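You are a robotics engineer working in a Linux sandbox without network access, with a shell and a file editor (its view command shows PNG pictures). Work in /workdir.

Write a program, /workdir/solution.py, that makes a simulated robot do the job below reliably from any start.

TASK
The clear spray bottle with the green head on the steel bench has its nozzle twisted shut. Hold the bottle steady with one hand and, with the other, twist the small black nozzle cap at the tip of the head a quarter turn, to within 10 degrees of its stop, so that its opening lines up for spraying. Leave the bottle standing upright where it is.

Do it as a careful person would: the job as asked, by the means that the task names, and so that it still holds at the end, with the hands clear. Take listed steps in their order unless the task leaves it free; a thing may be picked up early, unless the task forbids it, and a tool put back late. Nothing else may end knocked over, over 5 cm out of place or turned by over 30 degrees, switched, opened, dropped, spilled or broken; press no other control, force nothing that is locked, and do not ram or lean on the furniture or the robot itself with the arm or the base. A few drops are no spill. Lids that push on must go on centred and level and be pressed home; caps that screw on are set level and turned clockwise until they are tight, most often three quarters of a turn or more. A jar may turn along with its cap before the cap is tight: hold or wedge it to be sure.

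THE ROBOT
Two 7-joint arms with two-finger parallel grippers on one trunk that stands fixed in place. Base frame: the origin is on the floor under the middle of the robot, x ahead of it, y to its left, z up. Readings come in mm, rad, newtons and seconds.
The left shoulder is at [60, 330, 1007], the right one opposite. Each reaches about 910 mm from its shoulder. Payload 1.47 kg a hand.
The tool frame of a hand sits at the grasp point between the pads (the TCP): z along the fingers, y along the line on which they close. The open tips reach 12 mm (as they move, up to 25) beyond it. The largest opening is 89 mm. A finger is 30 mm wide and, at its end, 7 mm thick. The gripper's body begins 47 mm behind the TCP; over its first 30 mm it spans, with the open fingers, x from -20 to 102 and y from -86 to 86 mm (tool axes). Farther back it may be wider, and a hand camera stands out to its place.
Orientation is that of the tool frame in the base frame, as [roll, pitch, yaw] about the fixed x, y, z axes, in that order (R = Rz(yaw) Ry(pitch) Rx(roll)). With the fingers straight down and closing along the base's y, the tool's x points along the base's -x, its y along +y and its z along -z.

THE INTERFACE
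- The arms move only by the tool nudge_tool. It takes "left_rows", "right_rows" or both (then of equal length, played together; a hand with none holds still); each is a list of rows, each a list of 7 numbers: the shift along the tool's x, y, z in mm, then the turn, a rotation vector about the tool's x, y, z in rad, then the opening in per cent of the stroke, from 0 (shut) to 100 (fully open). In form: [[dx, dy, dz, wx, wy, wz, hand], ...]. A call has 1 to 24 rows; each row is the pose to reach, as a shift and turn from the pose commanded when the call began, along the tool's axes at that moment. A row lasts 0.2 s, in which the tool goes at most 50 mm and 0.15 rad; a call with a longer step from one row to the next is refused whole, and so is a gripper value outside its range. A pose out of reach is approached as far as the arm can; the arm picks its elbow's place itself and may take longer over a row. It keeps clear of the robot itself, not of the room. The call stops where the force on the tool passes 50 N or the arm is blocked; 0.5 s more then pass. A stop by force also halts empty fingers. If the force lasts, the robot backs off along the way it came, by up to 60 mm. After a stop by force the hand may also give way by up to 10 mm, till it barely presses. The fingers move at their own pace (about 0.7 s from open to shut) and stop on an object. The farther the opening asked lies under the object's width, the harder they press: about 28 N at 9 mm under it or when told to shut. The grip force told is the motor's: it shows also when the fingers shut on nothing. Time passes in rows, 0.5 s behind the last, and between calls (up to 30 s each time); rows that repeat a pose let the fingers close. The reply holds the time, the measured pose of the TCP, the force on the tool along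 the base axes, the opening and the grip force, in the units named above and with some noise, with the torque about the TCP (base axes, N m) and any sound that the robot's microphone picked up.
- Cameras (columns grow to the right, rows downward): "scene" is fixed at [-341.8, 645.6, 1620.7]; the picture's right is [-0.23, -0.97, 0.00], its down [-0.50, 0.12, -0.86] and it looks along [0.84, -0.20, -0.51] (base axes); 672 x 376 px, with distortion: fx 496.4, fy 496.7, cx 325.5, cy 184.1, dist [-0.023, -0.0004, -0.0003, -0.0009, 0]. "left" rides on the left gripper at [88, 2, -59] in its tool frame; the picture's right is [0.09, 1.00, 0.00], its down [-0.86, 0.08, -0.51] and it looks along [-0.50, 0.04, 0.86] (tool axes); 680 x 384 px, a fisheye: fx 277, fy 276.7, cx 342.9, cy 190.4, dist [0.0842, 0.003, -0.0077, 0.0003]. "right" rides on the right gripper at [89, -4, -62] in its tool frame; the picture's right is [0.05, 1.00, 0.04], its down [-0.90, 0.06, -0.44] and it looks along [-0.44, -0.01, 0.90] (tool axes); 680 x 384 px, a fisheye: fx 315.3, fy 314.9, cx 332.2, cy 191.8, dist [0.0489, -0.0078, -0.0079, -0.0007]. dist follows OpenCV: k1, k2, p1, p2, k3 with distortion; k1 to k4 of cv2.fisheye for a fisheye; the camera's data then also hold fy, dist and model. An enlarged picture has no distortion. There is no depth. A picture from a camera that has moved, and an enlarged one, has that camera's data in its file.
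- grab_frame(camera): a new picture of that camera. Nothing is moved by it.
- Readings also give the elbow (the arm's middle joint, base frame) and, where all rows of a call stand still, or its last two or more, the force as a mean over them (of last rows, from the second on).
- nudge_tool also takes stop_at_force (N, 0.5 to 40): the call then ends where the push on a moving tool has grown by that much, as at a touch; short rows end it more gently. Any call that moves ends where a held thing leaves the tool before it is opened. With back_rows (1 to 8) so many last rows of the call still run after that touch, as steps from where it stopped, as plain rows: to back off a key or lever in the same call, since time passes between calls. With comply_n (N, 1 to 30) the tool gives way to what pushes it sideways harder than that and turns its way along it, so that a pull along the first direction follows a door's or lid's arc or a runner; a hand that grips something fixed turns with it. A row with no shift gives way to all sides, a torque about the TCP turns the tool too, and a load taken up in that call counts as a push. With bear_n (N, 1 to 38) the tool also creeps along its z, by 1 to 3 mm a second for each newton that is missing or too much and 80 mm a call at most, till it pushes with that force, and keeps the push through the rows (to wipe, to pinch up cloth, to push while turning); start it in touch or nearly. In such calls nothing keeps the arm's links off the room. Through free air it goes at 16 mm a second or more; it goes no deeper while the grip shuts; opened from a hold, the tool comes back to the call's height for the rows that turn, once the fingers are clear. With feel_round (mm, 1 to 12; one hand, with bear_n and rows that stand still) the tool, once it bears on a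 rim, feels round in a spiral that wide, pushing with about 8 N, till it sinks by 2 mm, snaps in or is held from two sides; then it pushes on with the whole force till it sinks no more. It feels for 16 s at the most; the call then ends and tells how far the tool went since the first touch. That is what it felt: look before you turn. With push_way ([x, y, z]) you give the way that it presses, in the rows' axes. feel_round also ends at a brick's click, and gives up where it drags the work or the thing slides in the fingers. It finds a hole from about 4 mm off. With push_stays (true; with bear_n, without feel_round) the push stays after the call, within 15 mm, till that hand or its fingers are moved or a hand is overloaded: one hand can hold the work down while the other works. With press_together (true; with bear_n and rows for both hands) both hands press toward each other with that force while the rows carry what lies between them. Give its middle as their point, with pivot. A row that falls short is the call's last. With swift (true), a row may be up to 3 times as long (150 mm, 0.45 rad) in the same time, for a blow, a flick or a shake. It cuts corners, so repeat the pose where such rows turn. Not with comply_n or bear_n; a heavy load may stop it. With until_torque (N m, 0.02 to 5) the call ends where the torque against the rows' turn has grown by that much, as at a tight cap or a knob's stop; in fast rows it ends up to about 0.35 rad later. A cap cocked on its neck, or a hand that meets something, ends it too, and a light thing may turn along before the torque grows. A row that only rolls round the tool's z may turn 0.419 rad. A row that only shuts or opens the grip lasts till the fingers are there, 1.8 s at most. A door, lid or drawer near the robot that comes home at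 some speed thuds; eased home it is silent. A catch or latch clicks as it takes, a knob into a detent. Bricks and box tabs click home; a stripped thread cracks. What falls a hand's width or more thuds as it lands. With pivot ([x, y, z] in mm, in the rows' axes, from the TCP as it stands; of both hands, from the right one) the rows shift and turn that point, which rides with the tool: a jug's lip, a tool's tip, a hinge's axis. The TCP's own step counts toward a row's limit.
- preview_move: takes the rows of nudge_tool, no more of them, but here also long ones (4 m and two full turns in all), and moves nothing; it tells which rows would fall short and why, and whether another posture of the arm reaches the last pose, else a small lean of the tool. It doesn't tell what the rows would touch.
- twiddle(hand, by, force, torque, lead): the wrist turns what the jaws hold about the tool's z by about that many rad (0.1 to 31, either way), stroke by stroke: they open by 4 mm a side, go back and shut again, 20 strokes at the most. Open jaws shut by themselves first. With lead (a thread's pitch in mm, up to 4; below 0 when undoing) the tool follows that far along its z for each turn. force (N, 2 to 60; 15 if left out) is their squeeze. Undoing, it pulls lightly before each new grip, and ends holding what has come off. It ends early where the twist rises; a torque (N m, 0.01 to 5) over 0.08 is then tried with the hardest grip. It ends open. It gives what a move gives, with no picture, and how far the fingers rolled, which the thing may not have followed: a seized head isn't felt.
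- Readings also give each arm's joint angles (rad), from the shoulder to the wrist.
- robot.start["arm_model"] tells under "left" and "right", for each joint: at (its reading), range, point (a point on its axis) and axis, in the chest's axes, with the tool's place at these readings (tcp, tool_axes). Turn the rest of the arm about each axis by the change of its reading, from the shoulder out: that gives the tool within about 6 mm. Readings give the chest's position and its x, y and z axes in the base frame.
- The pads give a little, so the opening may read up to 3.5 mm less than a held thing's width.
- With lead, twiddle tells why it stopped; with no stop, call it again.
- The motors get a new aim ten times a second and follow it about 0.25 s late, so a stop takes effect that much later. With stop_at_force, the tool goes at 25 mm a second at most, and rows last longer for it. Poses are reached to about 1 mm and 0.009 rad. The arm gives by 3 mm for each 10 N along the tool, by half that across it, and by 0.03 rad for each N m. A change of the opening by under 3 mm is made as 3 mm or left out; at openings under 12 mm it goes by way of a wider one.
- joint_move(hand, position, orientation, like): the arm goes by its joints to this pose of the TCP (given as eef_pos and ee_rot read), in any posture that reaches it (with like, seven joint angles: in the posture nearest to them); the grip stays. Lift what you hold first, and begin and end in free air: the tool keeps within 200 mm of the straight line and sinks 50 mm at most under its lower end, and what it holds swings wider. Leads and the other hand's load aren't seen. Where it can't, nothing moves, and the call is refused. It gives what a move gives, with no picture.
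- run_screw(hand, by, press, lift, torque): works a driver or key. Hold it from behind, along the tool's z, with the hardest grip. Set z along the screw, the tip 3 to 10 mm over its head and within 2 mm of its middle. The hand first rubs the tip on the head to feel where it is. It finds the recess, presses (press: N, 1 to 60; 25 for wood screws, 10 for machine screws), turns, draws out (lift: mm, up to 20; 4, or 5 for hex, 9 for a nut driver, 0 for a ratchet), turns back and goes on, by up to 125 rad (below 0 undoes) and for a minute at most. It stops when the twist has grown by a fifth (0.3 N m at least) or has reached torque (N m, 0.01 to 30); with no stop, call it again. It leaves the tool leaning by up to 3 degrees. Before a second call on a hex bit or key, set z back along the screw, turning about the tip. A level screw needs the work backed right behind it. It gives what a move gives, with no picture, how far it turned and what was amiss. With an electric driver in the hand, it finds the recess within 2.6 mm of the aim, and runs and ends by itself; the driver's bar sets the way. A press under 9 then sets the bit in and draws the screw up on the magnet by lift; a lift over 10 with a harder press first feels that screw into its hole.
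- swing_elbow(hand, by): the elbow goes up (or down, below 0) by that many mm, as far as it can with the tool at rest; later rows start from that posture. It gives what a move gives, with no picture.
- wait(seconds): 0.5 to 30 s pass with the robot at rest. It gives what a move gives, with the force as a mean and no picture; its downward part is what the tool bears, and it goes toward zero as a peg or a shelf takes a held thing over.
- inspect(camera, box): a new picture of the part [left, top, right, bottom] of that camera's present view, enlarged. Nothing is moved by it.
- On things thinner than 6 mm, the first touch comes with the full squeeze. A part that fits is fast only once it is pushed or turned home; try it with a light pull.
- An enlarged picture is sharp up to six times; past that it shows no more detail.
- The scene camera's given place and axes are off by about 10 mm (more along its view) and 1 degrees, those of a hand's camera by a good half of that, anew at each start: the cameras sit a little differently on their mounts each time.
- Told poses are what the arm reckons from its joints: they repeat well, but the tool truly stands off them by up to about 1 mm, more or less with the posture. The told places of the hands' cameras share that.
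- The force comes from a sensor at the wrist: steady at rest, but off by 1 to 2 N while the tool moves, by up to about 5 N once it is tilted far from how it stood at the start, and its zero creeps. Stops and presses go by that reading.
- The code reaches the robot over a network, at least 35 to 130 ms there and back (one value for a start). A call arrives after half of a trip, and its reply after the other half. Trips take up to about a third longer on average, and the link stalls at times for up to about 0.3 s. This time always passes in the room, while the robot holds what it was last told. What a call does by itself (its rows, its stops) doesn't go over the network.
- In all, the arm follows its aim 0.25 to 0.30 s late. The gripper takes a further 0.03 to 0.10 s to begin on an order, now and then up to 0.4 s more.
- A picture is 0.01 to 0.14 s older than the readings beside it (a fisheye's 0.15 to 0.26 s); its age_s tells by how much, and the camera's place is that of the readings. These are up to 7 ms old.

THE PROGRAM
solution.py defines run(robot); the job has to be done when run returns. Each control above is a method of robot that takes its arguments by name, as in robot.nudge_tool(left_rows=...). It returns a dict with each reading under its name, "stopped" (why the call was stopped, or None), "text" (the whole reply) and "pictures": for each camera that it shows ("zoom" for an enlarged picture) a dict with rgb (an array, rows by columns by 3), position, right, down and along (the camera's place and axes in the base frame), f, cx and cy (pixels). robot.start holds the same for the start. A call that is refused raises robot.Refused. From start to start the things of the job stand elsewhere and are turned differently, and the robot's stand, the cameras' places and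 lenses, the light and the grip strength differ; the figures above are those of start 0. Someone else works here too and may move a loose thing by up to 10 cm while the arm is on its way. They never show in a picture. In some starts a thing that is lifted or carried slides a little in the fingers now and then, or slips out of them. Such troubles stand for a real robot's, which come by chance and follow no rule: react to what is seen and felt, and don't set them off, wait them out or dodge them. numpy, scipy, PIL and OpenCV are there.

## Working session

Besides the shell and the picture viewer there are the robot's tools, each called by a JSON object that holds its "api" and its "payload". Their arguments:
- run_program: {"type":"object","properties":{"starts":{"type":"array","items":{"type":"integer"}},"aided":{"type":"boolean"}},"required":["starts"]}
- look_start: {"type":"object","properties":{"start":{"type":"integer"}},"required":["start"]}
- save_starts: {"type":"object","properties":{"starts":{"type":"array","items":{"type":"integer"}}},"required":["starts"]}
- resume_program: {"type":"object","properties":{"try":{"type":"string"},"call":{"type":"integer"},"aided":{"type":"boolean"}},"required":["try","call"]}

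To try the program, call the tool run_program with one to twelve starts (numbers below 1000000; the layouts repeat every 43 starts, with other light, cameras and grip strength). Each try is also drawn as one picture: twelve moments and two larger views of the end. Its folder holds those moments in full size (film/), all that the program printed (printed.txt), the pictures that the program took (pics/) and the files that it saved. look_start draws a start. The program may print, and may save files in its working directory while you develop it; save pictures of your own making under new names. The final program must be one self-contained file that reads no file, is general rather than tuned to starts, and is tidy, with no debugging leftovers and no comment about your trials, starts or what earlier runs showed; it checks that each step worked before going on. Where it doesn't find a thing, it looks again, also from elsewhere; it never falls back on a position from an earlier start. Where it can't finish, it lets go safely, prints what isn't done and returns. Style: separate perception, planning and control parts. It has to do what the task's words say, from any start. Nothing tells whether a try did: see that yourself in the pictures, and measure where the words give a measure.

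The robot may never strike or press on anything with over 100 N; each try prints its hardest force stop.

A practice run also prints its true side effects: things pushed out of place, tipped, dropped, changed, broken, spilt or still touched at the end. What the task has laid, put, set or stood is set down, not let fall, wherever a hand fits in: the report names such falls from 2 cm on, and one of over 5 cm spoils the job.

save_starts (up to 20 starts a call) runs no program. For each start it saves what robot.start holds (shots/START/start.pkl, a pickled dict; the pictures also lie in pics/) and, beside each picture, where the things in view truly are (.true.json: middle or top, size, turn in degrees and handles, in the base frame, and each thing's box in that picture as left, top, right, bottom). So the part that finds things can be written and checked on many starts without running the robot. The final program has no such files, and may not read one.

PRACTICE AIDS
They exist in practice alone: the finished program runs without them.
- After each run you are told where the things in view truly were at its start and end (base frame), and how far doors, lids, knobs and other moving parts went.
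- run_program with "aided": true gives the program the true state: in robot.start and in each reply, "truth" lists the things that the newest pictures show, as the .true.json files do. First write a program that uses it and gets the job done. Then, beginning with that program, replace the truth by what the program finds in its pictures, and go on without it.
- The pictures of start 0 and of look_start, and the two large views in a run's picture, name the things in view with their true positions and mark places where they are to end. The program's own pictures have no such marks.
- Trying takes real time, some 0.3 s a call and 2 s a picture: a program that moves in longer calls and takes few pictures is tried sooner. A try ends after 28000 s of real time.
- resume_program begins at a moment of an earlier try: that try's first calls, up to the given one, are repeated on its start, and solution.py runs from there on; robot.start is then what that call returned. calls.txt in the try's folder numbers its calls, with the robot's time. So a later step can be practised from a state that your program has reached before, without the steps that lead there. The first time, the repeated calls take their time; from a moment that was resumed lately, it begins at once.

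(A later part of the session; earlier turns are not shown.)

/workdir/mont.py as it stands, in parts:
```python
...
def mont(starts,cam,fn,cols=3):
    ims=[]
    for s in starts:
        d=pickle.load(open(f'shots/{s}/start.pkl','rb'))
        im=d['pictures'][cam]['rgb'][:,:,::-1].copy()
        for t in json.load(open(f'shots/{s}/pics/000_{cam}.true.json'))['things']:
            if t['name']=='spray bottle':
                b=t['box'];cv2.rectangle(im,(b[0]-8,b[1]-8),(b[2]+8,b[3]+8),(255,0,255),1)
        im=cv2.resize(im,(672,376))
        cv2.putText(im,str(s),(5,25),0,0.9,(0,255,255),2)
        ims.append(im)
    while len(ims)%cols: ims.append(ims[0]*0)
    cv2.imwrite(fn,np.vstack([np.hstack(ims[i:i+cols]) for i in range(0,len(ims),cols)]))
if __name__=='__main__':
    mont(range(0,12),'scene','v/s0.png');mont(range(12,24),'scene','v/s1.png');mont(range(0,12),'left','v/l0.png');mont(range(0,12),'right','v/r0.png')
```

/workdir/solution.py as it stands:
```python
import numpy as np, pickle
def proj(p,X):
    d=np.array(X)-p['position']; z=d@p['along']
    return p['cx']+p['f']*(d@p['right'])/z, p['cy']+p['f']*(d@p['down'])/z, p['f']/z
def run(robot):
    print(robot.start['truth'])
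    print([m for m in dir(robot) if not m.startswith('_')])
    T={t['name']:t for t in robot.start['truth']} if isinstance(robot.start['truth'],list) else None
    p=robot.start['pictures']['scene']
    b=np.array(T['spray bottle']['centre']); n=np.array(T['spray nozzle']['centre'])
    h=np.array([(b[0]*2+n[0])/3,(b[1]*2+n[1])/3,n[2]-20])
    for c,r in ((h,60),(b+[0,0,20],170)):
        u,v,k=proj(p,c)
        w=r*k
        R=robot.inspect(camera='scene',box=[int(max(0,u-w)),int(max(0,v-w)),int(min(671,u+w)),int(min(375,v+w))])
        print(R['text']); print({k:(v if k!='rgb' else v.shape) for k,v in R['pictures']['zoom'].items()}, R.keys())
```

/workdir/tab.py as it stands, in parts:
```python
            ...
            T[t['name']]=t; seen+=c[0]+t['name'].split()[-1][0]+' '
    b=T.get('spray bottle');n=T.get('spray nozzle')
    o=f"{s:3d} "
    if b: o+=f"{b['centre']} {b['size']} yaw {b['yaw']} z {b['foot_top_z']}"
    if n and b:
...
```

View /workdir/v/z.png

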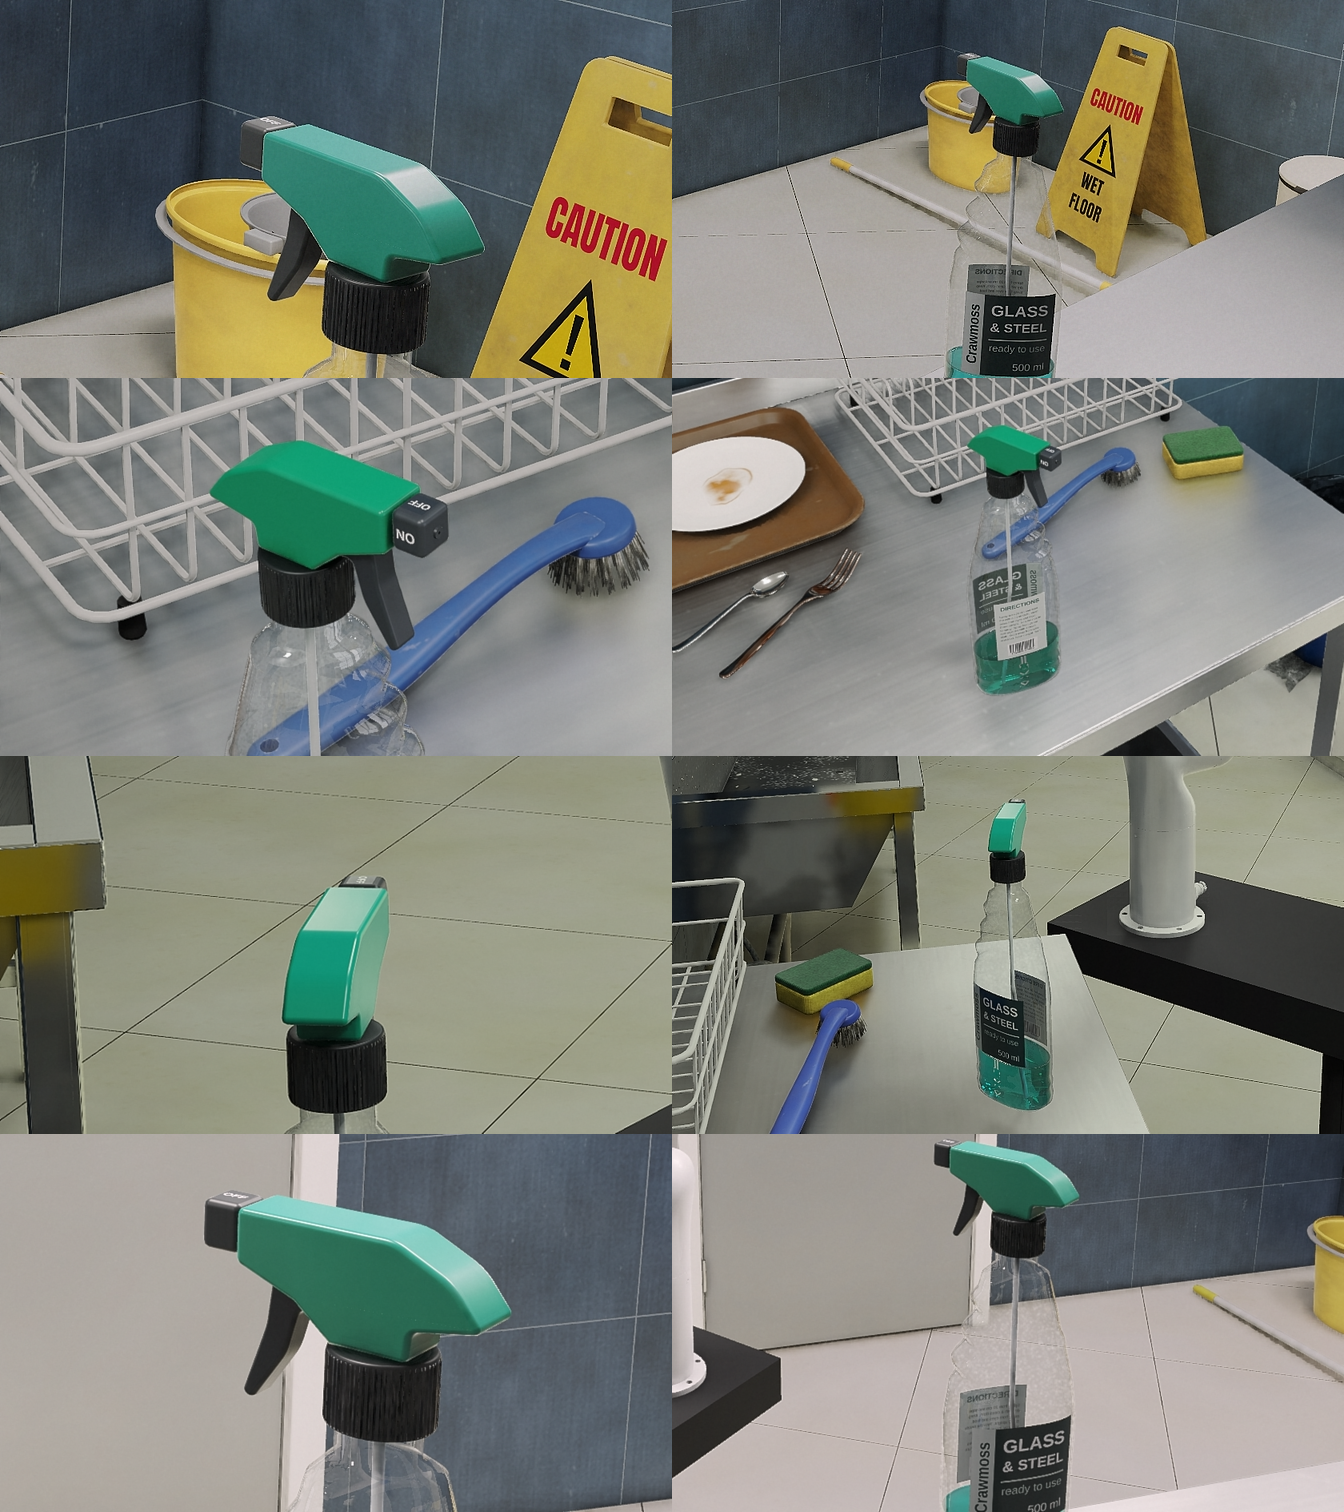

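```bash
mkdir -p /workdir/dev; cd /workdir/dev; cat > kin.py <<'E'
import numpy as np, pickle, json
from scipy.spatial.transform import Rotation as Rot
def skew(a): return np.array([[0,-a[2],a[1]],[a[2],0,-a[0]],[-a[1],a[0],0]])
class Arm:
    def __init__(s,start,side):
        m=start['arm_model'][side]; C=np.array(start['chest axes']).T; c=np.array(start['chest position'])
        s.q0=np.array(m['at']); s.lo,s.hi=np.array(m['range']).T
        s.pt=np.array(m['point'])@C.T+c; ax=np.array(m['axis'])@C.T; s.ax=ax/np.linalg.norm(ax,axis=1)[:,None]
        s.tcp=C@m['tcp']+c; s.R=Rot.from_matrix(C@np.array(m['tool_axes']).T).as_matrix()
        s.K=np.array([skew(a) for a in s.ax]); s.K2=s.K@s.K
    def fk(s,q):
        q=np.atleast_2d(q); n=len(q); R=np.tile(np.eye(3),(n,1,1)); t=np.zeros((n,3)); P=[];A=[]
        for j in range(7):
            p=R@s.pt[j]+t; P.append(p); A.append(R@s.ax[j])
            d=(q[:,j]-s.q0[j])[:,None,None]
            R=R@(np.eye(3)+np.sin(d)*s.K[j]+(1-np.cos(d))*s.K2[j]); t=p-R@s.pt[j]
        return R@s.tcp+t,R@s.R,np.stack(P,1),np.stack(A,1)
    def ik(s,p,R,q,it=60,margin=0.1):
        q=np.array(q,float)
        for i in range(it+1):
            pp,RR,P,A=s.fk(q)
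            e=np.hstack([(p-pp)/300,Rot.from_matrix(R@RR.transpose(0,2,1)).as_rotvec()])
            if i==it: break
            J=np.concatenate([np.cross(A,pp[:,None]-P)/300,A],2)
            dq=(J@np.linalg.solve(J.transpose(0,2,1)@J+0.002*np.eye(6),e[:,:,None]))[:,:,0]
            dq*=np.minimum(1,0.4/(np.abs(dq).max(1,keepdims=True)+1e-9))
            q=np.clip(q+dq,s.lo+margin,s.hi-margin)
        return q,np.linalg.norm(e,axis=1)
def truth(s):
    T={}
    for c in ['scene','left','right']:
        for t in json.load(open(f'/workdir/shots/{s}/pics/000_{c}.true.json'))['things']: T[t['name']]=t
    return T
def start(s): return pickle.load(open(f'/workdir/shots/{s}/start.pkl','rb'))
def tool(yaw,pitch,roll):
    # z heading yaw, pitched down; roll 0: camera (x) up
    B=np.array([[0,0,1.],[0,-1,0],[1,0,0]])
    return Rot.from_euler('ZY',[yaw,pitch],degrees=True).as_matrix()@B@Rot.from_euler('z',roll,degrees=True).as_matrix()
E
cat > feas.py <<'E'
from kin import *
rng=np.random.default_rng(0)
def ok(arm,poses,n=24):
    p=np.repeat([a for a,b in poses],n,0);R=np.repeat([b for a,b in poses],n,0)
    q=rng.uniform([-1,-.8,-1,.5,-3,-1.4,-3],[1.3,1,1,2.5,3,2.5,3],(len(p),7))
    arm.hi[3]=2.6
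    q,e=arm.ik(p,R,q); return (e<2e-3).reshape(-1,n).any(1)
for s in range(43):
    T=truth(s);st=start(s);b=T['spray bottle'];n=T['spray nozzle'];yaw=b['yaw'];nd=yaw+123.7
    c=np.array(b['centre']);foot=b['foot_top_z'][0]
    o=f"{s:2d} {c[:2]} n {nd:4.0f} "
    for side in('left','right'):
        arm=Arm(st,side); D=range(-30,31,10)
        ps=[]
        for d in D:
            R=tool(nd+d+180,0,0); ps.append((np.array([*c[:2],n['centre'][2]])-R[:,2]*72,R))
        o+=f"| {side[0]} tw "+''.join('#' if k else '.' for k in ok(arm,ps))
        for a in (0,180):
            ps=[]
            for d in D:
                R=tool(yaw+a+d,0,0); ps.append((c-R[:,2]*10,R))
            o+=f" h{a} "+''.join('#' if k else '.' for k in ok(arm,ps))
    print(o)
E
time python3 feas.py
```

```text
 0 [525. 857.] n  230 | l tw ####### h0 ######. h180 .......| r tw ....... h0 ....... h180 .......
 1 [748. 137.] n  138 | l tw ####### h0 ####### h180 .......| r tw .....## h0 ####### h180 .......
 2 [564. 130.] n  145 | l tw ####### h0 ####### h180 .....##| r tw ...#### h0 ####### h180 .......
 3 [793.  24.] n  176 | l tw ####### h0 ##..... h180 .......| r tw ####### h0 ####### h180 .......
 4 [ 469. -321.] n   42 | l tw .....## h0 ####### h180 .......| r tw ....### h0 ####### h180 #######
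 5 [792. -59.] n  110 | l tw ..##### h0 ####### h180 .......| r tw ......# h0 ####### h180 .......
 6 [824. -81.] n  181 | l tw ######. h0 ....... h180 .......| r tw ####### h0 ######. h180 .......
 7 [781. 124.] n   81 | l tw .....## h0 ####### h180 .......| r tw ....... h0 ......# h180 .......
 8 [559. -30.] n  116 | l tw ####### h0 ####### h180 .......| r tw ....### h0 ####### h180 .......
 9 [681.  43.] n  163 | l tw ####### h0 ######. h180 ......#| r tw .###### h0 ####### h180 .......
10 [588. -73.] n  190 | l tw ####### h0 ##..... h180 ..#####| r tw ####### h0 ####### h180 .......
11 [547. -91.] n   99 | l tw ####### h0 ####### h180 .......| r tw ....### h0 ####### h180 ##.....
12 [ 705. -199.] n  108 | l tw .###### h0 ####### h180 .......| r tw ...#### h0 ####### h180 .......
13 [ 654. -106.] n  151 | l tw ####### h0 #####.. h180 .......| r tw ####### h0 ####### h180 .......
14 [823.  41.] n  179 | l tw ####### h0 ##..... h180 .......| r tw .###### h0 ######. h180 .......
15 [755.  68.] n  219 | l tw ####... h0 ....... h180 ..#####| r tw ####### h0 ###.... h180 .......
16 [582.  18.] n  224 | l tw ######. h0 #...... h180 #######| r tw ##.#### h0 ####### h180 .....##
17 [ 388. -176.] n  134 | l tw ####### h0 ####### h180 ....###| r tw ####### h0 #...... h180 #######
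18 [764.  51.] n  100 | l tw ...#### h0 ####### h180 .......| r tw ....... h0 ..##### h180 .......
19 [ 703. -166.] n   72 | l tw ....### h0 ####### h180 .......| r tw ....... h0 .###### h180 #......
20 [680.  14.] n  182 | l tw ####### h0 ####... h180 ....###| r tw ####### h0 ####### h180 .......
21 [786. -15.] n  134 | l tw ####### h0 ######. h180 .......| r tw ....### h0 ####### h180 .......
22 [812.  40.] n  202 | l tw #####.. h0 ....... h180 .....##| r tw ####### h0 ####... h180 .......
23 [769.  76.] n   64 | l tw ......# h0 ####### h180 .......| r tw ....... h0 ....... h180 .......
24 [ 663. -219.] n  144 | l tw ####### h0 ###.... h180 .......| r tw ####### h0 ####### h180 .......
25 [ 634. -121.] n  158 | l tw ####### h0 ####... h180 ......#| r tw ####### h0 ####### h180 .......
26 [731.  69.] n  106 | l tw .###### h0 ####### h180 .......| r tw ....... h0 ..##### h180 .......
27 [819. -35.] n   88 | l tw ....### h0 ####### h180 .......| r tw ....... h0 ...#### h180 .......
28 [694. -99.] n   71 | l tw ....### h0 ####### h180 .......| r tw ....... h0 ..##### h180 ##.....
29 [ 729. -137.] n  213 | l tw ###.... h0 ....... h180 ...####| r tw ####### h0 #####.. h180 ......#
30 [ 611. -127.] n  211 | l tw ####... h0 ....... h180 .######| r tw #..#### h0 ####### h180 ....###
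31 [749. -25.] n  199 | l tw ######. h0 ....... h180 ....###| r tw ####### h0 ######. h180 .......
32 [697.  17.] n  107 | l tw .###### h0 ####### h180 .......| r tw ......# h0 ####### h180 .......
33 [727. -24.] n  161 | l tw ####### h0 ####... h180 .......| r tw .###### h0 ####### h180 .......
34 [699. -94.] n  126 | l tw ####### h0 ####### h180 .......| r tw ...#### h0 ####### h180 .......
35 [741. 159.] n  204 | l tw ####### h0 ##..... h180 ....###| r tw ####### h0 ####... h180 .......
36 [ 589. -169.] n  166 | l tw ####### h0 ###.... h180 .....##| r tw #####.. h0 ####### h180 .......
37 [644.  81.] n  174 | l tw ####### h0 ######. h180 ....###| r tw ####### h0 ####### h180 .......
38 [656.  -5.] n  112 | l tw ####### h0 ####### h180 .......| r tw .....## h0 ####### h180 .......
39 [ 591. -136.] n   66 | l tw ...#### h0 ####### h180 .......| r tw ....... h0 ####### h180 #####..
40 [ 617. -158.] n  160 | l tw ####### h0 ###.... h180 ......#| r tw ####### h0 ####### h180 .......
41 [587. -13.] n  141 | l tw ####### h0 ####### h180 .......| r tw .###### h0 ####### h180 .......
42 [736. -74.] n  112 | l tw .###### h0 ####### h180 .......| r tw .....## h0 ####### h180 .......
real	0m12.340s
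user	0m12.206s
sys	0m0.152s
```

```bash
cd /workdir/dev; cat > common.py <<'E'
class Bot:
    def __init__(s,robot):
        s.r=robot; s.last=robot.start; s.arm={k:Arm(robot.start,k) for k in('left','right')} if 'arm_model' in robot.start else None
        s.grip={k:min(100,robot.start[k+'_opening']/0.888) for k in('left','right')}
    def upd(s,R,tag='',h=None):
        if 'left_eef_pos' in R: s.last=R
        for k in ([h] if h else []):
            print(tag,k,'t',R['time_s'],R[k+'_eef_pos'],'F',R[k+'_contact_force'],'T',R[k+'_wrist_torque'],'op',R[k+'_opening'],R[k+'_gripper_force'],'q',R[k+'_joint angles'],'stop',R['stopped'])
        return R
    def pose(s,h): return np.array(s.last[h+'_eef_pos']),Rot.from_euler('xyz',s.last[h+'_ee_rot']).as_matrix()
    def q(s,h): return np.array(s.last[h+'_joint angles'])
    def sol(s,h,p,R):
        rng=np.random.default_rng(0); a=s.arm[h]
        q=rng.uniform([-1,-.8,-1,.5,-3,-1.4,-3],[1.3,1,1,2.5,3,2.5,3],(200,7)); q[0]=s.q(h)
        q,e=a.ik(p,R,q,margin=0.2); q=q[e<2e-3]
        c=np.linalg.norm((q-s.q(h))*[2,2,2,1,.7,.7,.4],axis=1)
        return q[np.argmin(c)]
    def jm(s,h,p,R):
        q=s.sol(h,p,R); print('like',q.round(2))
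        return s.upd(s.r.joint_move(hand=h,position=list(map(float,p)),orientation=Rot.from_matrix(R).as_euler('xyz').tolist(),like=q.tolist()),'jm',h)
    def line(s,h,p,R,grip=None,step=30,turn=0.12,**kw):
        p0,R0=s.pose(h); d=R0.T@(p-p0); w=Rot.from_matrix(R0.T@R).as_rotvec()
        if grip is not None: s.grip[h]=grip
        n=int(max(1,np.ceil(np.linalg.norm(d)/step),np.ceil(np.linalg.norm(w)/turn)))
        rows=[[*map(float,d*i/n),*map(float,w*i/n),s.grip[h]] for i in range(1,min(n,24)+1)]
        r=s.upd(s.r.nudge_tool(**{h+'_rows':rows},**kw),'line',h)
        return s.line(h,p,R,grip,step,turn,**kw) if n>24 and not r['stopped'] else r
    def setgrip(s,h,g):
        s.grip[h]=g
        return s.upd(s.r.nudge_tool(**{h+'_rows':[[0]*6+[g]]*3}),'grip',h)
def proj(p,X):
    d=np.array(X)-p['position']; x,y,z=d@p['right'],d@p['down'],d@p['along']
    if p.get('model')=='fisheye':
        r=np.hypot(x,y);t=np.arctan2(r,z);k=p['dist'];td=t*(1+k[0]*t**2+k[1]*t**4+k[2]*t**6+k[3]*t**8)
        return p['cx']+p['f']*td*x/r,p['cy']+p['fy']*td*y/r,p['f']/np.linalg.norm(d)
    return p['cx']+p['f']*x/z, p['cy']+p['f']*y/z, p['f']/z
def zoom(robot,cam,p,X,r):
    u,v,k=proj(p,X);w=r*k
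    R=robot.inspect(camera=cam,box=[int(max(0,u-w)),int(max(0,v-w)),int(min(671,u+w)),int(min(375,v+w))])
    return R
E
cat > mk.sh <<'E'
#!/bin/bash
cd /workdir/dev; (sed '/^def truth/,/^def start/d' kin.py; cat common.py; cat $1) > ../solution.py
E
chmod +x mk.sh; cat > e1.py <<'E'
def run(robot):
    B=Bot(robot); T={t['name']:t for t in robot.start['truth']}
    b=T['spray bottle'];n=T['spray nozzle'];c=np.array(b['centre']);N=np.array(n['centre']);yaw=b['yaw'];nd=yaw+123.7
    Rh=tool(yaw,0,0); Rt=tool(nd+180,0,0)
    r=B.jm('right',c-Rh[:,2]*130,Rh); print(r['text'])
    B.jm('left',N-Rt[:,2]*120,Rt)
    r=B.line('right',c-Rh[:,2]*80,Rh); print(r['text'],list(r['pictures']))
    r=B.line('left',N-Rt[:,2]*70,Rt)
    z=zoom(robot,'left',r['pictures']['left'],N,30); print({k:(v if k!='rgb' else v.shape) for k,v in z['pictures']['zoom'].items()})
    print(robot.preview_move(right_rows=[[0,0,70,0,0,0,100]])['text'])
    B.line('right',c-Rh[:,2]*10,Rh,stop_at_force=4)
    B.setgrip('right',65)
    r=B.setgrip('right',45); print(r['truth'])
    pv=robot.preview_move(left_rows=[[0,0,50,0,0,0,30],[0,0,50,0,0,1.6,30],[0,0,50,0,0,3.1,30],[-150,0,50,0,0,3.1,30],[0,0,1050,0,0,3.1,30]]);print(pv)
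    r=B.line('left',N-Rt[:,2]*45,Rt,grip=33)
    zoom(robot,'left',r['pictures']['left'],N,30)
    r=B.line('left',N-Rt[:,2]*21,Rt,stop_at_force=4)
    zoom(robot,'left',r['pictures']['left'],N,30)
    r=B.setgrip('left',0); print(r['truth'])
    zoom(robot,'left',r['pictures']['left'],N,30)
    for i in range(7):
        r=B.upd(robot.nudge_tool(left_rows=[[0,0,0,0,0,0.233*k/3,0] for k in (1,2,3,3,3)],until_torque=0.6),'turn','left'); print([t.get('now') for t in r['truth']], r['right_contact_force'],r['right_wrist_torque'],r['text'][-150:])
    zoom(robot,'left',r['pictures']['left'],N,30)
    B.setgrip('left',33)
    r=B.line('left',N-Rt[:,2]*70,B.pose('left')[1])
    zoom(robot,'left',r['pictures']['left'],N,30)
    B.setgrip('right',100)
    B.line('right',c-Rh[:,2]*120,Rh)
E
./mk.sh e1.py
```

```text
(no output)
```

{"api": "run_program", "payload": {"starts": [33], "aided": true}}

```text
start 33: the program crashed; ended at 10 s after 4 calls; force stops 0; side effects: none; picture: runs/006_start33/film.png
truly, at the start (base frame, mm): spray bottle middle [727.0, -24.0, 1046.0], turned 37.0 degrees; spray nozzle middle [675.0, -6.0, 1212.0], turned to 0.0 degrees (shut 0.0, open 90.0); spray trigger middle [693.0, -12.0, 1181.0], turned to -0.0 degrees (shut 0.0, open 20.0); spray head middle [722.0, -22.0, 1189.0], turned 37.0 degrees
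truly, at the end (base frame, mm): spray bottle middle [727.0, -24.0, 1046.0], turned 37.0 degrees; spray nozzle middle [675.0, -6.0, 1212.0], turned to 0.0 degrees (shut 0.0, open 90.0); spray trigger middle [693.0, -12.0, 1181.0], turned to -0.0 degrees (shut 0.0, open 20.0); spray head middle [722.0, -22.0, 1189.0], turned 37.0 degrees; dish brush middle [759.0, -344.0, 934.0], turned -134.0 degrees; used fork middle [1030.0, -7.0, 925.0], turned -132.0 degrees; used teaspoon middle [1106.0, -62.0, 921.0], turned -130.0 degrees; sponge middle [563.0, -494.0, 931.0]
truly, parts that move: spray nozzle turns from 0 (shut) to 90 (open) degrees: 0 at the start, 0 to 0 on the way, 0 at the end; spray trigger turns from 0 (shut) to 20 (open) degrees: -0 at the start, -0 to -0 on the way, -0 at the end
e_s: 3.8
left_eef_pos: [303.6, 104.3, 1323.0]
left_ee_rot: [-3.14, 0.0, -3.14]
left_contact_force: [0.0, -0.1, 0.0]
left_wrist_torque: [0.01, 0.0, -0.01]
left_opening: 88.8
left_gripper_force: 0.1
left_joint angles: [0.667, -0.086, 0.07, 1.018, 0.009, 2.21, -2.4]
left_elbow: [79.2, 310.0, 1302.8]
right_eef_pos: [622.8, -102.2, 1045.7]
right_ee_rot: [-2.074, -1.569, -0.423]
right_contact_force: [-1.5, -0.3, 0.0]
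right_wrist_torque: [0.0, 0.0, -0.09]
right_opening: 88.8
right_gripper_force: 0.0
right_joint angles: [0.415, 0.035, -0.136, 2.299, 2.637, 0.829, -2.777]
right_elbow: [120.0, -311.0, 1298.0]
chest position: [-0.1, -0.1, 1006.8]
chest axes: [[1.0, 0.0, 0.0], [0.0, 1.0, 0.0], [0.0, 0.0, 1.0]]
like [ 0.68 -0.03  0.08  2.29  0.62 -0.79 -0.46]
jm left t 8.4 [561.6, 34.2, 1212.0] F [-1.0, -0.8, 0.5] T [0.01, 0.1, 0.18] op 88.8 0.0 q [-0.621, 0.642, 1.773, 2.175, 0.731, -1.171, -1.176] stop None
line right t 9.4 [663.9, -71.8, 1046.5] F [-1.2, -0.4, -0.2] T [0.02, -0.03, -0.06] op 88.8 0.0 q [0.435, 0.18, -0.117, 2.115, 2.672, 0.785, -2.773] stop None
time_s: 9.4
left_eef_pos: [561.7, 33.8, 1212.2]
left_ee_rot: [-1.395, -1.571, -2.082]
left_contact_force: [-1.1, -1.4, 0.8]
left_wrist_torque: [0.04, 0.14, 0.26]
left_opening: 88.8
left_gripper_force: 0.0
left_joint angles: [-0.616, 0.639, 1.768, 2.171, 0.733, -1.175, -1.176]
left_elbow: [226.0, 384.1, 1248.1]
right_eef_pos: [663.9, -71.8, 1046.5]
right_ee_rot: [1.002, -1.571, 2.786]
right_contact_force: [-1.2, -0.4, -0.2]
right_wrist_torque: [0.02, -0.03, -0.06]
right_opening: 88.8
right_gripper_force: 0.0
right_joint angles: [0.435, 0.18, -0.117, 2.115, 2.672, 0.785, -2.773]
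right_elbow: [156.9, -292.1, 1285.8]
right joints allow a turn about the tool's z of: [5.934, -0.349]
chest position: [-0.1, -0.1, 1006.8]
chest axes: [[1.0, 0.0, 0.0], [0.0, 1.0, 0.0], [0.0, 0.0, 1.0]] []
line left t 10.4 [608.5, 16.3, 1211.2] F [-1.3, -1.9, 0.4] T [0.02, 0.08, 0.3] op 88.8 0.0 q [-0.445, 0.667, 1.581, 1.997, 0.688, -1.1, -1.208] stop None
Traceback (most recent call last):
  File "solution.py", line 81, in run
    z=zoom(robot,'left',r['pictures']['left'],N,30); print({k:(v if k!='rgb' else v.shape) for k,v in z['pictures']['zoom'].items()})
                        ~~~~~~~~~~~~~^^^^^^^^
KeyError: 'left'
```

View /workdir/runs/006_start33/film.png

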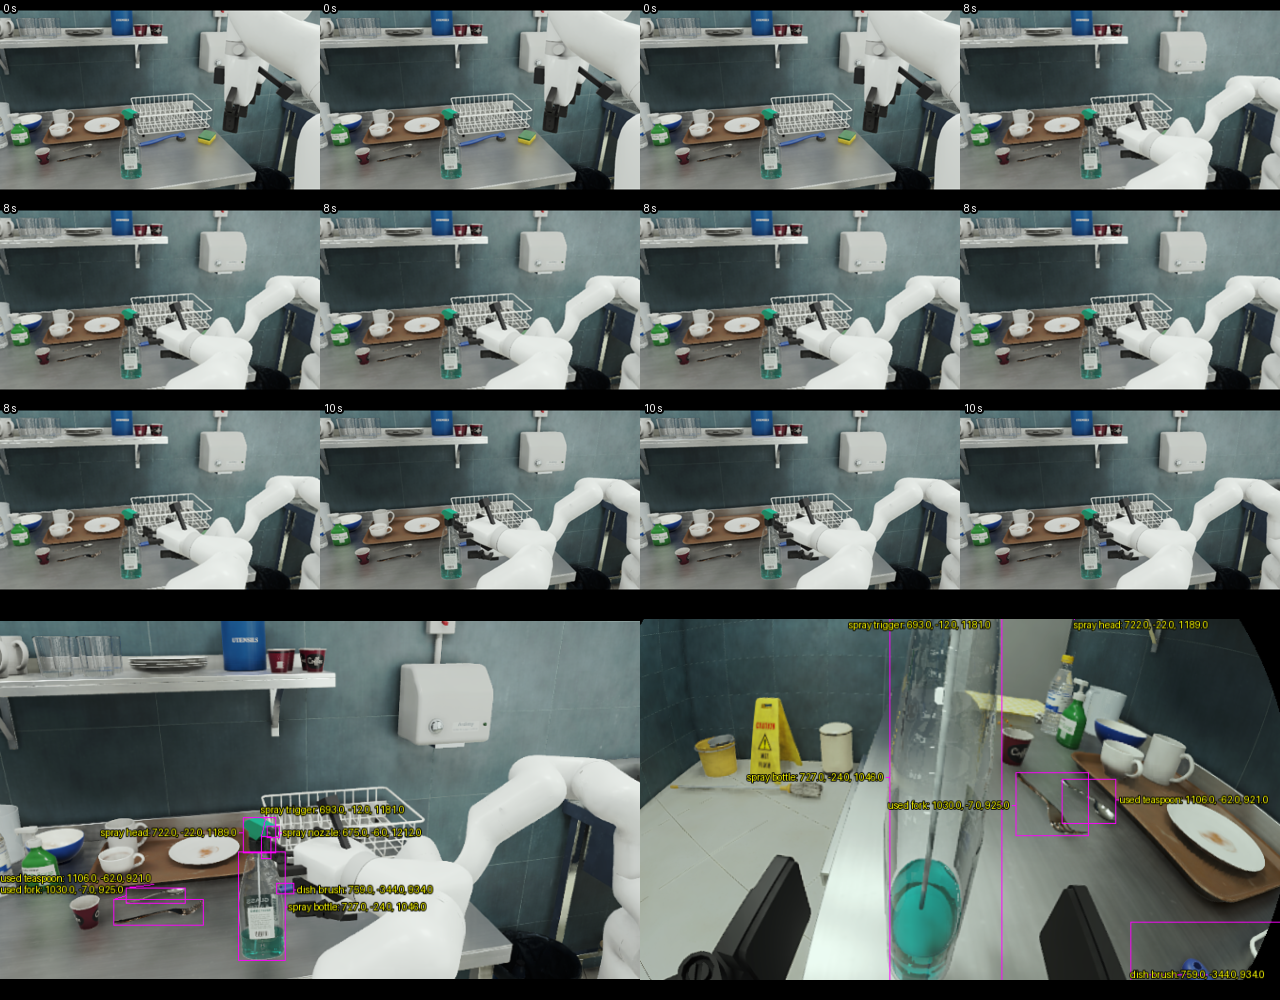

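```bash
cd /workdir; head -5 runs/006_start33/printed.txt; cat runs/006_start33/calls.txt | cut -c1-400; ls runs/006_start33/film
```

```text
like [ 0.42  0.04 -0.14  2.3   2.64  0.83 -2.78]
jm right t 3.8 [622.8, -102.2, 1045.7] F [-1.5, -0.3, 0.0] T [0.0, 0.0, -0.09] op 88.8 0.0 q [0.415, 0.035, -0.136, 2.299, 2.637, 0.829, -2.777] stop None
time_s: 3.8
1 3.8 s joint_move
2 8.4 s joint_move
3 9.4 s nudge_tool
4 10.4 s nudge_tool
00_0s.png
01_0s.png
02_0s.png
03_8s.png
04_8s.png
05_8s.png
06_8s.png
07_8s.png
08_8s.png
09_10s.png
10_10s.png
11_10s.png
```

```bash
cd /workdir/dev; sed -i "s/r\['pictures'\]\['left'\]/robot.grab_frame(camera='left')['pictures']['left']/; s/; print(r\['text'\])//; s/; print(r\['text'\],list(r\['pictures'\]))//" e1.py; ./mk.sh e1.py
```

```text
(no output)
```

{"api": "run_program", "payload": {"starts": [33], "aided": true}}

```text
start 33: the program ran to its end; ended at 40 s after 35 calls; force stops 0; side effects: none; picture: runs/007_start33/film.png
truly, at the start (base frame, mm): spray bottle middle [727.0, -24.0, 1046.0], turned 37.0 degrees; spray nozzle middle [675.0, -6.0, 1212.0], turned to 0.0 degrees (shut 0.0, open 90.0); spray trigger middle [693.0, -12.0, 1181.0], turned to -0.0 degrees (shut 0.0, open 20.0); spray head middle [722.0, -22.0, 1189.0], turned 37.0 degrees
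truly, at the end (base frame, mm): spray bottle middle [728.0, -23.0, 1046.0], turned 37.0 degrees; spray nozzle middle [676.0, -4.0, 1212.0], turned to 90.0 degrees (shut 0.0, open 90.0); spray trigger middle [694.0, -11.0, 1181.0], turned to -0.0 degrees (shut 0.0, open 20.0); spray head middle [722.0, -21.0, 1189.0], turned 37.0 degrees; dish brush middle [759.0, -344.0, 934.0], turned -134.0 degrees; used fork middle [1030.0, -7.0, 925.0], turned -132.0 degrees; sponge middle [563.0, -494.0, 931.0]
truly, parts that move: spray nozzle turns from 0 (shut) to 90 (open) degrees: 0 at the start, 0 to 90 on the way, 90 at the end; spray trigger turns from 0 (shut) to 20 (open) degrees: -0 at the start, -0 to -0 on the way, -0 at the end
6] T [0.04, 0.12, 0.23] op 16.8 28.2 q [-0.22, 0.525, 1.199, 1.84, 0.681, -0.902, -1.731] stop None
[None, 39.8, -0.0, None, None, None, None] [-0.7, -2.1, 2.8] [0.18, 0.04, 0.08] urn about the tool's z of: [1.745, -6.283]
chest position: [-0.1, -0.1, 1006.8]
chest axes: [[1.0, 0.0, 0.0001], [0.0, 1.0, 0.0], [-0.0001, 0.0, 1.0]]
turn left t 28.6 [655.8, 1.7, 1211.8] F [-1.2, -0.1, 0.3] T [0.03, 0.05, 0.26] op 16.8 27.7 q [-0.176, 0.469, 1.108, 1.854, 0.677, -0.869, -1.887] stop None
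[None, 53.1, -0.0, None, None, None, None] [-0.9, -1.7, 2.8] [0.15, 0.03, 0.02] urn about the tool's z of: [1.571, -6.283]
chest position: [-0.1, -0.1, 1006.8]
chest axes: [[1.0, 0.0, 0.0001], [0.0, 1.0, 0.0], [-0.0001, 0.0, 1.0]]
turn left t 30.1 [655.7, 1.8, 1211.8] F [-1.4, -0.1, 0.7] T [0.05, 0.11, 0.26] op 16.8 27.6 q [-0.143, 0.438, 1.049, 1.861, 0.672, -0.85, -2.079] stop None
[None, 66.6, -0.0, None, None, None, None] [-1.1, -1.9, 2.8] [0.14, 0.0, 0.03] low a turn about the tool's z of: [1.222, -6.283]
chest position: [-0.1, -0.1, 1006.8]
chest axes: [[1.0, 0.0, 0.0], [0.0, 1.0, 0.0], [0.0, 0.0, 1.0]]
turn left t 31.8 [655.7, 1.7, 1212.1] F [-1.3, -0.2, 0.5] T [0.04, 0.1, 0.28] op 16.8 27.8 q [-0.087, 0.4, 0.96, 1.869, 0.665, -0.826, -2.253] stop None
[None, 79.9, -0.0, None, None, None, None] [-1.0, -1.9, 2.8] [0.15, 0.0, 0.03] urn about the tool's z of: [1.047, -6.283]
chest position: [-0.1, -0.1, 1006.8]
chest axes: [[1.0, 0.0, 0.0001], [0.0, 1.0, 0.0], [-0.0001, 0.0, 1.0]]
turn left t 33.8 [655.2, 1.0, 1212.3] F [-1.9, -1.8, 0.4] T [-0.53, 0.26, 0.23] op 17.2 28.0 q [-0.035, 0.374, 0.881, 1.88, 0.649, -0.812, -2.416] stop None
[None, 90.0, -0.0, None, None, None, None] [-1.4, -2.0, 2.7] [0.19, 0.01, -0.05] urn about the tool's z of: [0.873, -6.283]
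chest position: [-0.2, -0.1, 1006.8]
chest axes: [[1.0, 0.0, 0.0001], [0.0, 1.0, 0.0], [-0.0001, 0.0, 1.0]]
grip left t 35.4 [655.3, 1.4, 1211.4] F [-1.0, -1.4, 0.4] T [0.02, 0.08, 0.24] op 29.5 0.2 q [-0.031, 0.37, 0.876, 1.881, 0.649, -0.81, -2.428] stop None
line left t 36.4 [608.7, 17.0, 1212.2] F [-1.2, -1.4, 0.2] T [0.01, 0.06, 0.26] op 29.5 0.1 q [-0.164, 0.194, 0.97, 2.091, 0.646, -0.82, -2.283] stop None
grip right t 38.2 [718.9, -29.9, 1046.0] F [-1.7, -0.3, -0.1] T [0.0, -0.01, -0.1] op 88.8 0.2 q [0.461, 0.38, -0.103, 1.834, 2.697, 0.7, -2.754] stop None
line right t 39.6 [630.5, -96.3, 1045.1] F [-1.7, 0.0, 0.1] T [-0.01, 0.01, -0.13] op 88.8 0.1 q [0.419, 0.065, -0.133, 2.265, 2.642, 0.824, -2.78] stop None
```

```bash
cd /workdir; cat $(ls -d runs/* | tail -1)/printed.txt | cut -c1-900
```

```text
like [ 0.42  0.04 -0.14  2.3   2.64  0.83 -2.78]
jm right t 3.8 [622.8, -102.2, 1045.7] F [-1.5, -0.3, 0.0] T [0.0, 0.0, -0.09] op 88.8 0.0 q [0.415, 0.035, -0.136, 2.299, 2.637, 0.829, -2.777] stop None
like [ 0.68 -0.03  0.08  2.29  0.62 -0.79 -0.46]
jm left t 8.4 [561.6, 34.2, 1212.0] F [-1.0, -0.8, 0.5] T [0.01, 0.1, 0.18] op 88.8 0.0 q [-0.621, 0.642, 1.773, 2.175, 0.731, -1.171, -1.176] stop None
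line right t 9.4 [663.9, -71.8, 1046.5] F [-1.2, -0.4, -0.2] T [0.02, -0.03, -0.06] op 88.8 0.0 q [0.435, 0.18, -0.117, 2.115, 2.672, 0.785, -2.773] stop None
line left t 10.4 [608.5, 16.3, 1211.2] F [-1.3, -1.9, 0.4] T [0.02, 0.08, 0.3] op 88.8 0.0 q [-0.445, 0.667, 1.581, 1.997, 0.688, -1.1, -1.208] stop None
{'position': array([ 550.1,   30.7, 1303.9]), 'right': array([-0.4201, -0.9064, -0.0445]), 'down': array([-0.3889,  0.2242, -0.8936]), 'along': array([ 0.82  , -0.3582, -0.4466]), 'f': 1700.6, 'cx': 521.8, 'cy': 54.5, 'age_s': 0.226, 'rgb': (680, 680, 3)}
every row is in reach
line right t 14.0 [719.0, -29.6, 1046.3] F [-1.6, -0.2, -0.1] T [0.01, -0.02, -0.12] op 88.8 0.0 q [0.461, 0.38, -0.101, 1.834, 2.7, 0.7, -2.754] stop None
grip right t 15.4 [718.9, -29.9, 1046.1] F [-1.6, -0.6, 0.1] T [-0.01, 0.0, -0.06] op 58.0 0.2 q [0.457, 0.38, -0.101, 1.834, 2.684, 0.705, -2.742] stop None
grip right t 17.3 [718.8, -30.1, 1046.1] F [-1.8, -0.9, 0.0] T [0.02, -0.01, -0.07] op 44.4 15.3 q [0.457, 0.38, -0.101, 1.834, 2.684, 0.705, -2.742] stop None
[{'name': 'spray bottle', 'centre': [727.0, -23.0, 1046.0], 'size': [91.0, 50.0, 265.0], 'yaw': 37.0, 'tilt': 0, 'foot_top_z': [913.0, 1178.0]}, {'name': 'spray nozzle', 'centre': [676.0, -6.0, 1212.0], 'handles': [[675.0, -5.0, 1212.0]], 'moves': 'turns', 'axis': [0.95, -0.33, 0.0], 'pivot': [676.0, -6.0, 1212.0], 'now': 0.0, 'shut_open': [0.0, 90.0]}, {'name': 'spray trigger', 'centre': [693.0, -12.0, 1181.0], 'handles': [[688.0, -10.0, 1170.0]], 'moves': 'turns', 'axis': [-0.33, -0.95, 0.0], 'pivot': [697.0, -13.0, 1201.0], 'now': -0.0, 'shut_open': [0.0, 20.0]}, {'name': 'spray head', 'centre': [722.0, -22.0, 1189.0], 'size': [66.0, 82.0, 63.0], 'yaw': 37.0, 'tilt': 0, 'foot_top_z': [1157.0, 1221.0]}, {'name': 'used fork',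 'centre': [1030.0, -7.0, 925.0], 'size': [209.0, 27.0, 23.0], 'yaw': -132.0, 'tilt': 0, 'foot_top_z': [913.0, 936.0], 'handles': [[1050.0, 14.0, 921.0]]}, {'name':
{'stopped': None, 'text': 'left hand would fall short: row 5 (row 5: the arm would meet the other arm; short by 853.0 mm and 0.0 rad; no clear posture reaches the last pose from here)', 'left hand would fall short': 'row 5 (row 5: the arm would meet the other arm; short by 853.0 mm and 0.0 rad; no clear posture reaches the last pose from here)', 'truth': [{'name': 'spray bottle', 'centre': [727.0, -23.0, 1046.0], 'size': [91.0, 50.0, 265.0], 'yaw': 37.0, 'tilt': 0, 'foot_top_z': [913.0, 1178.0]}, {'name': 'spray nozzle', 'centre': [676.0, -6.0, 1212.0], 'handles': [[675.0, -5.0, 1212.0]], 'moves': 'turns', 'axis': [0.95, -0.33, 0.0], 'pivot': [676.0, -6.0, 1212.0], 'now': 0.0, 'shut_open': [0.0, 90.0]}, {'name': 'spray trigger', 'centre': [693.0, -12.0, 1181.0], 'handles': [[688.0, -10.0, 1170.0]], 'moves': 'turns', 'axis': [-0.33, -0.95, 0.0], 'pivot': [697.0, -13.0, 1201.0], 'now': -0.
line left t 18.7 [632.6, 8.8, 1212.8] F [-1.2, -1.3, 0.7] T [0.04, 0.12, 0.24] op 28.8 0.0 q [-0.374, 0.684, 1.501, 1.902, 0.672, -1.047, -1.225] stop None
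line left t 20.5 [655.5, 1.3, 1211.3] F [-1.4, -1.5, 0.7] T [0.03, 0.13, 0.27] op 28.8 0.1 q [-0.295, 0.71, 1.424, 1.806, 0.658, -1.007, -1.248] stop None
grip left t 22.0 [655.4, 1.6, 1211.5] F [-1.0, 0.0, 0.5] T [0.02, 0.04, 0.27] op 16.8 27.5 q [-0.295, 0.71, 1.424, 1.806, 0.66, -1.009, -1.248] stop None
[{'name': 'spray bottle', 'centre': [727.0, -24.0, 1046.0], 'size': [91.0, 50.0, 265.0], 'yaw': 37.0, 'tilt': 0, 'foot_top_z': [913.0, 1178.0]}, {'name': 'spray nozzle', 'centre': [675.0, -7.0, 1212.0], 'handles': [[674.0, -7.0, 1212.0]], 'moves': 'turns', 'axis': [0.95, -0.33, 0.0], 'pivot': [675.0, -7.0, 1212.0], 'now': 0.0, 'shut_open': [0.0, 90.0]}, {'name': 'spray trigger', 'centre': [693.0, -13.0, 1181.0], 'handles': [[688.0, -11.0, 1170.0]], 'moves': 'turns', 'axis': [-0.33, -0.95, -0.01], 'pivot': [697.0, -14.0, 1202.0], 'now': -0.0, 'shut_open': [0.0, 20.0]}, {'name': 'spray head', 'centre': [722.0, -23.0, 1189.0], 'size': [66.0, 82.0, 63.0], 'yaw': 37.0, 'tilt': 0, 'foot_top_z': [1157.0, 1221.0]}, {'name': 'used fork', 'centre': [1030.0, -7.0, 925.0], 'size': [209.0, 27.0, 23.0], 'yaw': -132.0, 'tilt': 0, 'foot_top_z': [913.0, 936.0], 'handles': [[1050.0, 14.0, 921.0]]}, {'name
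turn left t 23.7 [655.4, 1.6, 1211.5] F [-0.7, -0.3, 1.4] T [0.04, 0.11, 0.29] op 16.8 28.0 q [-0.278, 0.651, 1.36, 1.813, 0.674, -0.979, -1.417] stop None
[None, 13.2, -0.0, None, None, None, None] [-1.4, -2.5, 0.9] [0.06, 0.02, 0.02] low a turn about the tool's z of: [2.269, -6.283]
chest position: [-0.1, -0.1, 1006.8]
chest axes: [[1.0, 0.0, 0.0], [0.0, 1.0, 0.0], [0.0, 0.0, 1.0]]
turn left t 25.4 [655.5, 1.6, 1211.6] F [-1.4, 0.4, 0.4] T [0.04, 0.08, 0.13] op 16.8 27.8 q [-0.25, 0.576, 1.271, 1.829, 0.679, -0.935, -1.56] stop None
[None, 26.6, -0.0, None, None, None, None] [-0.3, -2.2, 2.1] [0.23, 0.08, 0.17] llow a turn about the tool's z of: [1.92, -6.283]
chest position: [-0.1, -0.1, 1006.8]
chest axes: [[1.0, 0.0, 0.0], [0.0, 1.0, 0.0], [0.0, 0.0, 1.0]]
turn left t 26.9 [655.8, 1.3, 1211.7] F [-1.5, 0.3, 0.6] T [0.04, 0.12, 0.23] op 16.8 28.2 q [-0.22, 0.525, 1.199, 1.84, 0.681, -0.902, -1.731] stop None
[None, 39.8, -0.0, None, None, None, None] [-0.7, -2.1, 2.8] [0.18, 0.04, 0.08] urn about the tool's z of: [1.745, -6.283]
chest position: [-0.1, -0.1, 1006.8]
chest axes: [[1.0, 0.0, 0.0001], [0.0, 1.0, 0.0], [-0.0001, 0.0, 1.0]]
turn left t 28.6 [655.8, 1.7, 1211.8] F [-1.2, -0.1, 0.3] T [0.03, 0.05, 0.26] op 16.8 27.7 q [-0.176, 0.469, 1.108, 1.854, 0.677, -0.869, -1.887] stop None
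[None, 53.1, -0.0, None, None, None, None] [-0.9, -1.7, 2.8] [0.15, 0.03, 0.02] urn about the tool's z of: [1.571, -6.283]
chest position: [-0.1, -0.1, 1006.8]
chest axes: [[1.0, 0.0, 0.0001], [0.0, 1.0, 0.0], [-0.0001, 0.0, 1.0]]
turn left t 30.1 [655.7, 1.8, 1211.8] F [-1.4, -0.1, 0.7] T [0.05, 0.11, 0.26] op 16.8 27.6 q [-0.143, 0.438, 1.049, 1.861, 0.672, -0.85, -2.079] stop None
[None, 66.6, -0.0, None, None, None, None] [-1.1, -1.9, 2.8] [0.14, 0.0, 0.03] low a turn about the tool's z of: [1.222, -6.283]
chest position: [-0.1, -0.1, 1006.8]
chest axes: [[1.0, 0.0, 0.0], [0.0, 1.0, 0.0], [0.0, 0.0, 1.0]]
turn left t 31.8 [655.7, 1.7, 1212.1] F [-1.3, -0.2, 0.5] T [0.04, 0.1, 0.28] op 16.8 27.8 q [-0.087, 0.4, 0.96, 1.869, 0.665, -0.826, -2.253] stop None
[None, 79.9, -0.0, None, None, None, None] [-1.0, -1.9, 2.8] [0.15, 0.0, 0.03] urn about the tool's z of: [1.047, -6.283]
chest position: [-0.1, -0.1, 1006.8]
chest axes: [[1.0, 0.0, 0.0001], [0.0, 1.0, 0.0], [-0.0001, 0.0, 1.0]]
turn left t 33.8 [655.2, 1.0, 1212.3] F [-1.9, -1.8, 0.4] T [-0.53, 0.26, 0.23] op 17.2 28.0 q [-0.035, 0.374, 0.881, 1.88, 0.649, -0.812, -2.416] stop None
[None, 90.0, -0.0, None, None, None, None] [-1.4, -2.0, 2.7] [0.19, 0.01, -0.05] urn about the tool's z of: [0.873, -6.283]
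chest position: [-0.2, -0.1, 1006.8]
chest axes: [[1.0, 0.0, 0.0001], [0.0, 1.0, 0.0], [-0.0001, 0.0, 1.0]]
grip left t 35.4 [655.3, 1.4, 1211.4] F [-1.0, -1.4, 0.4] T [0.02, 0.08, 0.24] op 29.5 0.2 q [-0.031, 0.37, 0.876, 1.881, 0.649, -0.81, -2.428] stop None
line left t 36.4 [608.7, 17.0, 1212.2] F [-1.2, -1.4, 0.2] T [0.01, 0.06, 0.26] op 29.5 0.1 q [-0.164, 0.194, 0.97, 2.091, 0.646, -0.82, -2.283] stop None
grip right t 38.2 [718.9, -29.9, 1046.0] F [-1.7, -0.3, -0.1] T [0.0, -0.01, -0.1] op 88.8 0.2 q [0.461, 0.38, -0.103, 1.834, 2.697, 0.7, -2.754] stop None
line right t 39.6 [630.5, -96.3, 1045.1] F [-1.7, 0.0, 0.1] T [-0.01, 0.01, -0.13] op 88.8 0.1 q [0.419, 0.065, -0.133, 2.265, 2.642, 0.824, -2.78] stop None
```

```bash
cd /workdir; cat > dev/sheet.py <<'E'
import cv2,glob,numpy as np,sys
def sheet(files,out,cols=4,W=480,H=400):
    ims=[]
    for f in files:
        im=cv2.imread(f) if isinstance(f,str) else f;k=min(W/im.shape[1],H/im.shape[0]);im=cv2.resize(im,None,fx=k,fy=k,interpolation=cv2.INTER_AREA)[:H,:W]
        c=np.zeros((H,W,3),np.uint8);c[:im.shape[0],:im.shape[1]]=im
        if isinstance(f,str): cv2.putText(c,'/'.join(f.split('/')[-3::2]),(3,14),0,0.45,(0,255,255),1)
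        ims.append(c)
    while len(ims)%cols: ims.append(ims[0]*0)
    cv2.imwrite(out,np.vstack([np.hstack(ims[i:i+cols]) for i in range(0,len(ims),cols)]))
if __name__=='__main__':
    sheet(sys.argv[1:],'/workdir/v/z.png')
E
python3 dev/sheet.py $(ls runs/007_start33/pics/*.png | tail -n +4) runs/007_start33/film/07*.png runs/007_start33/film/09*.png
```

```text
(no output)
```

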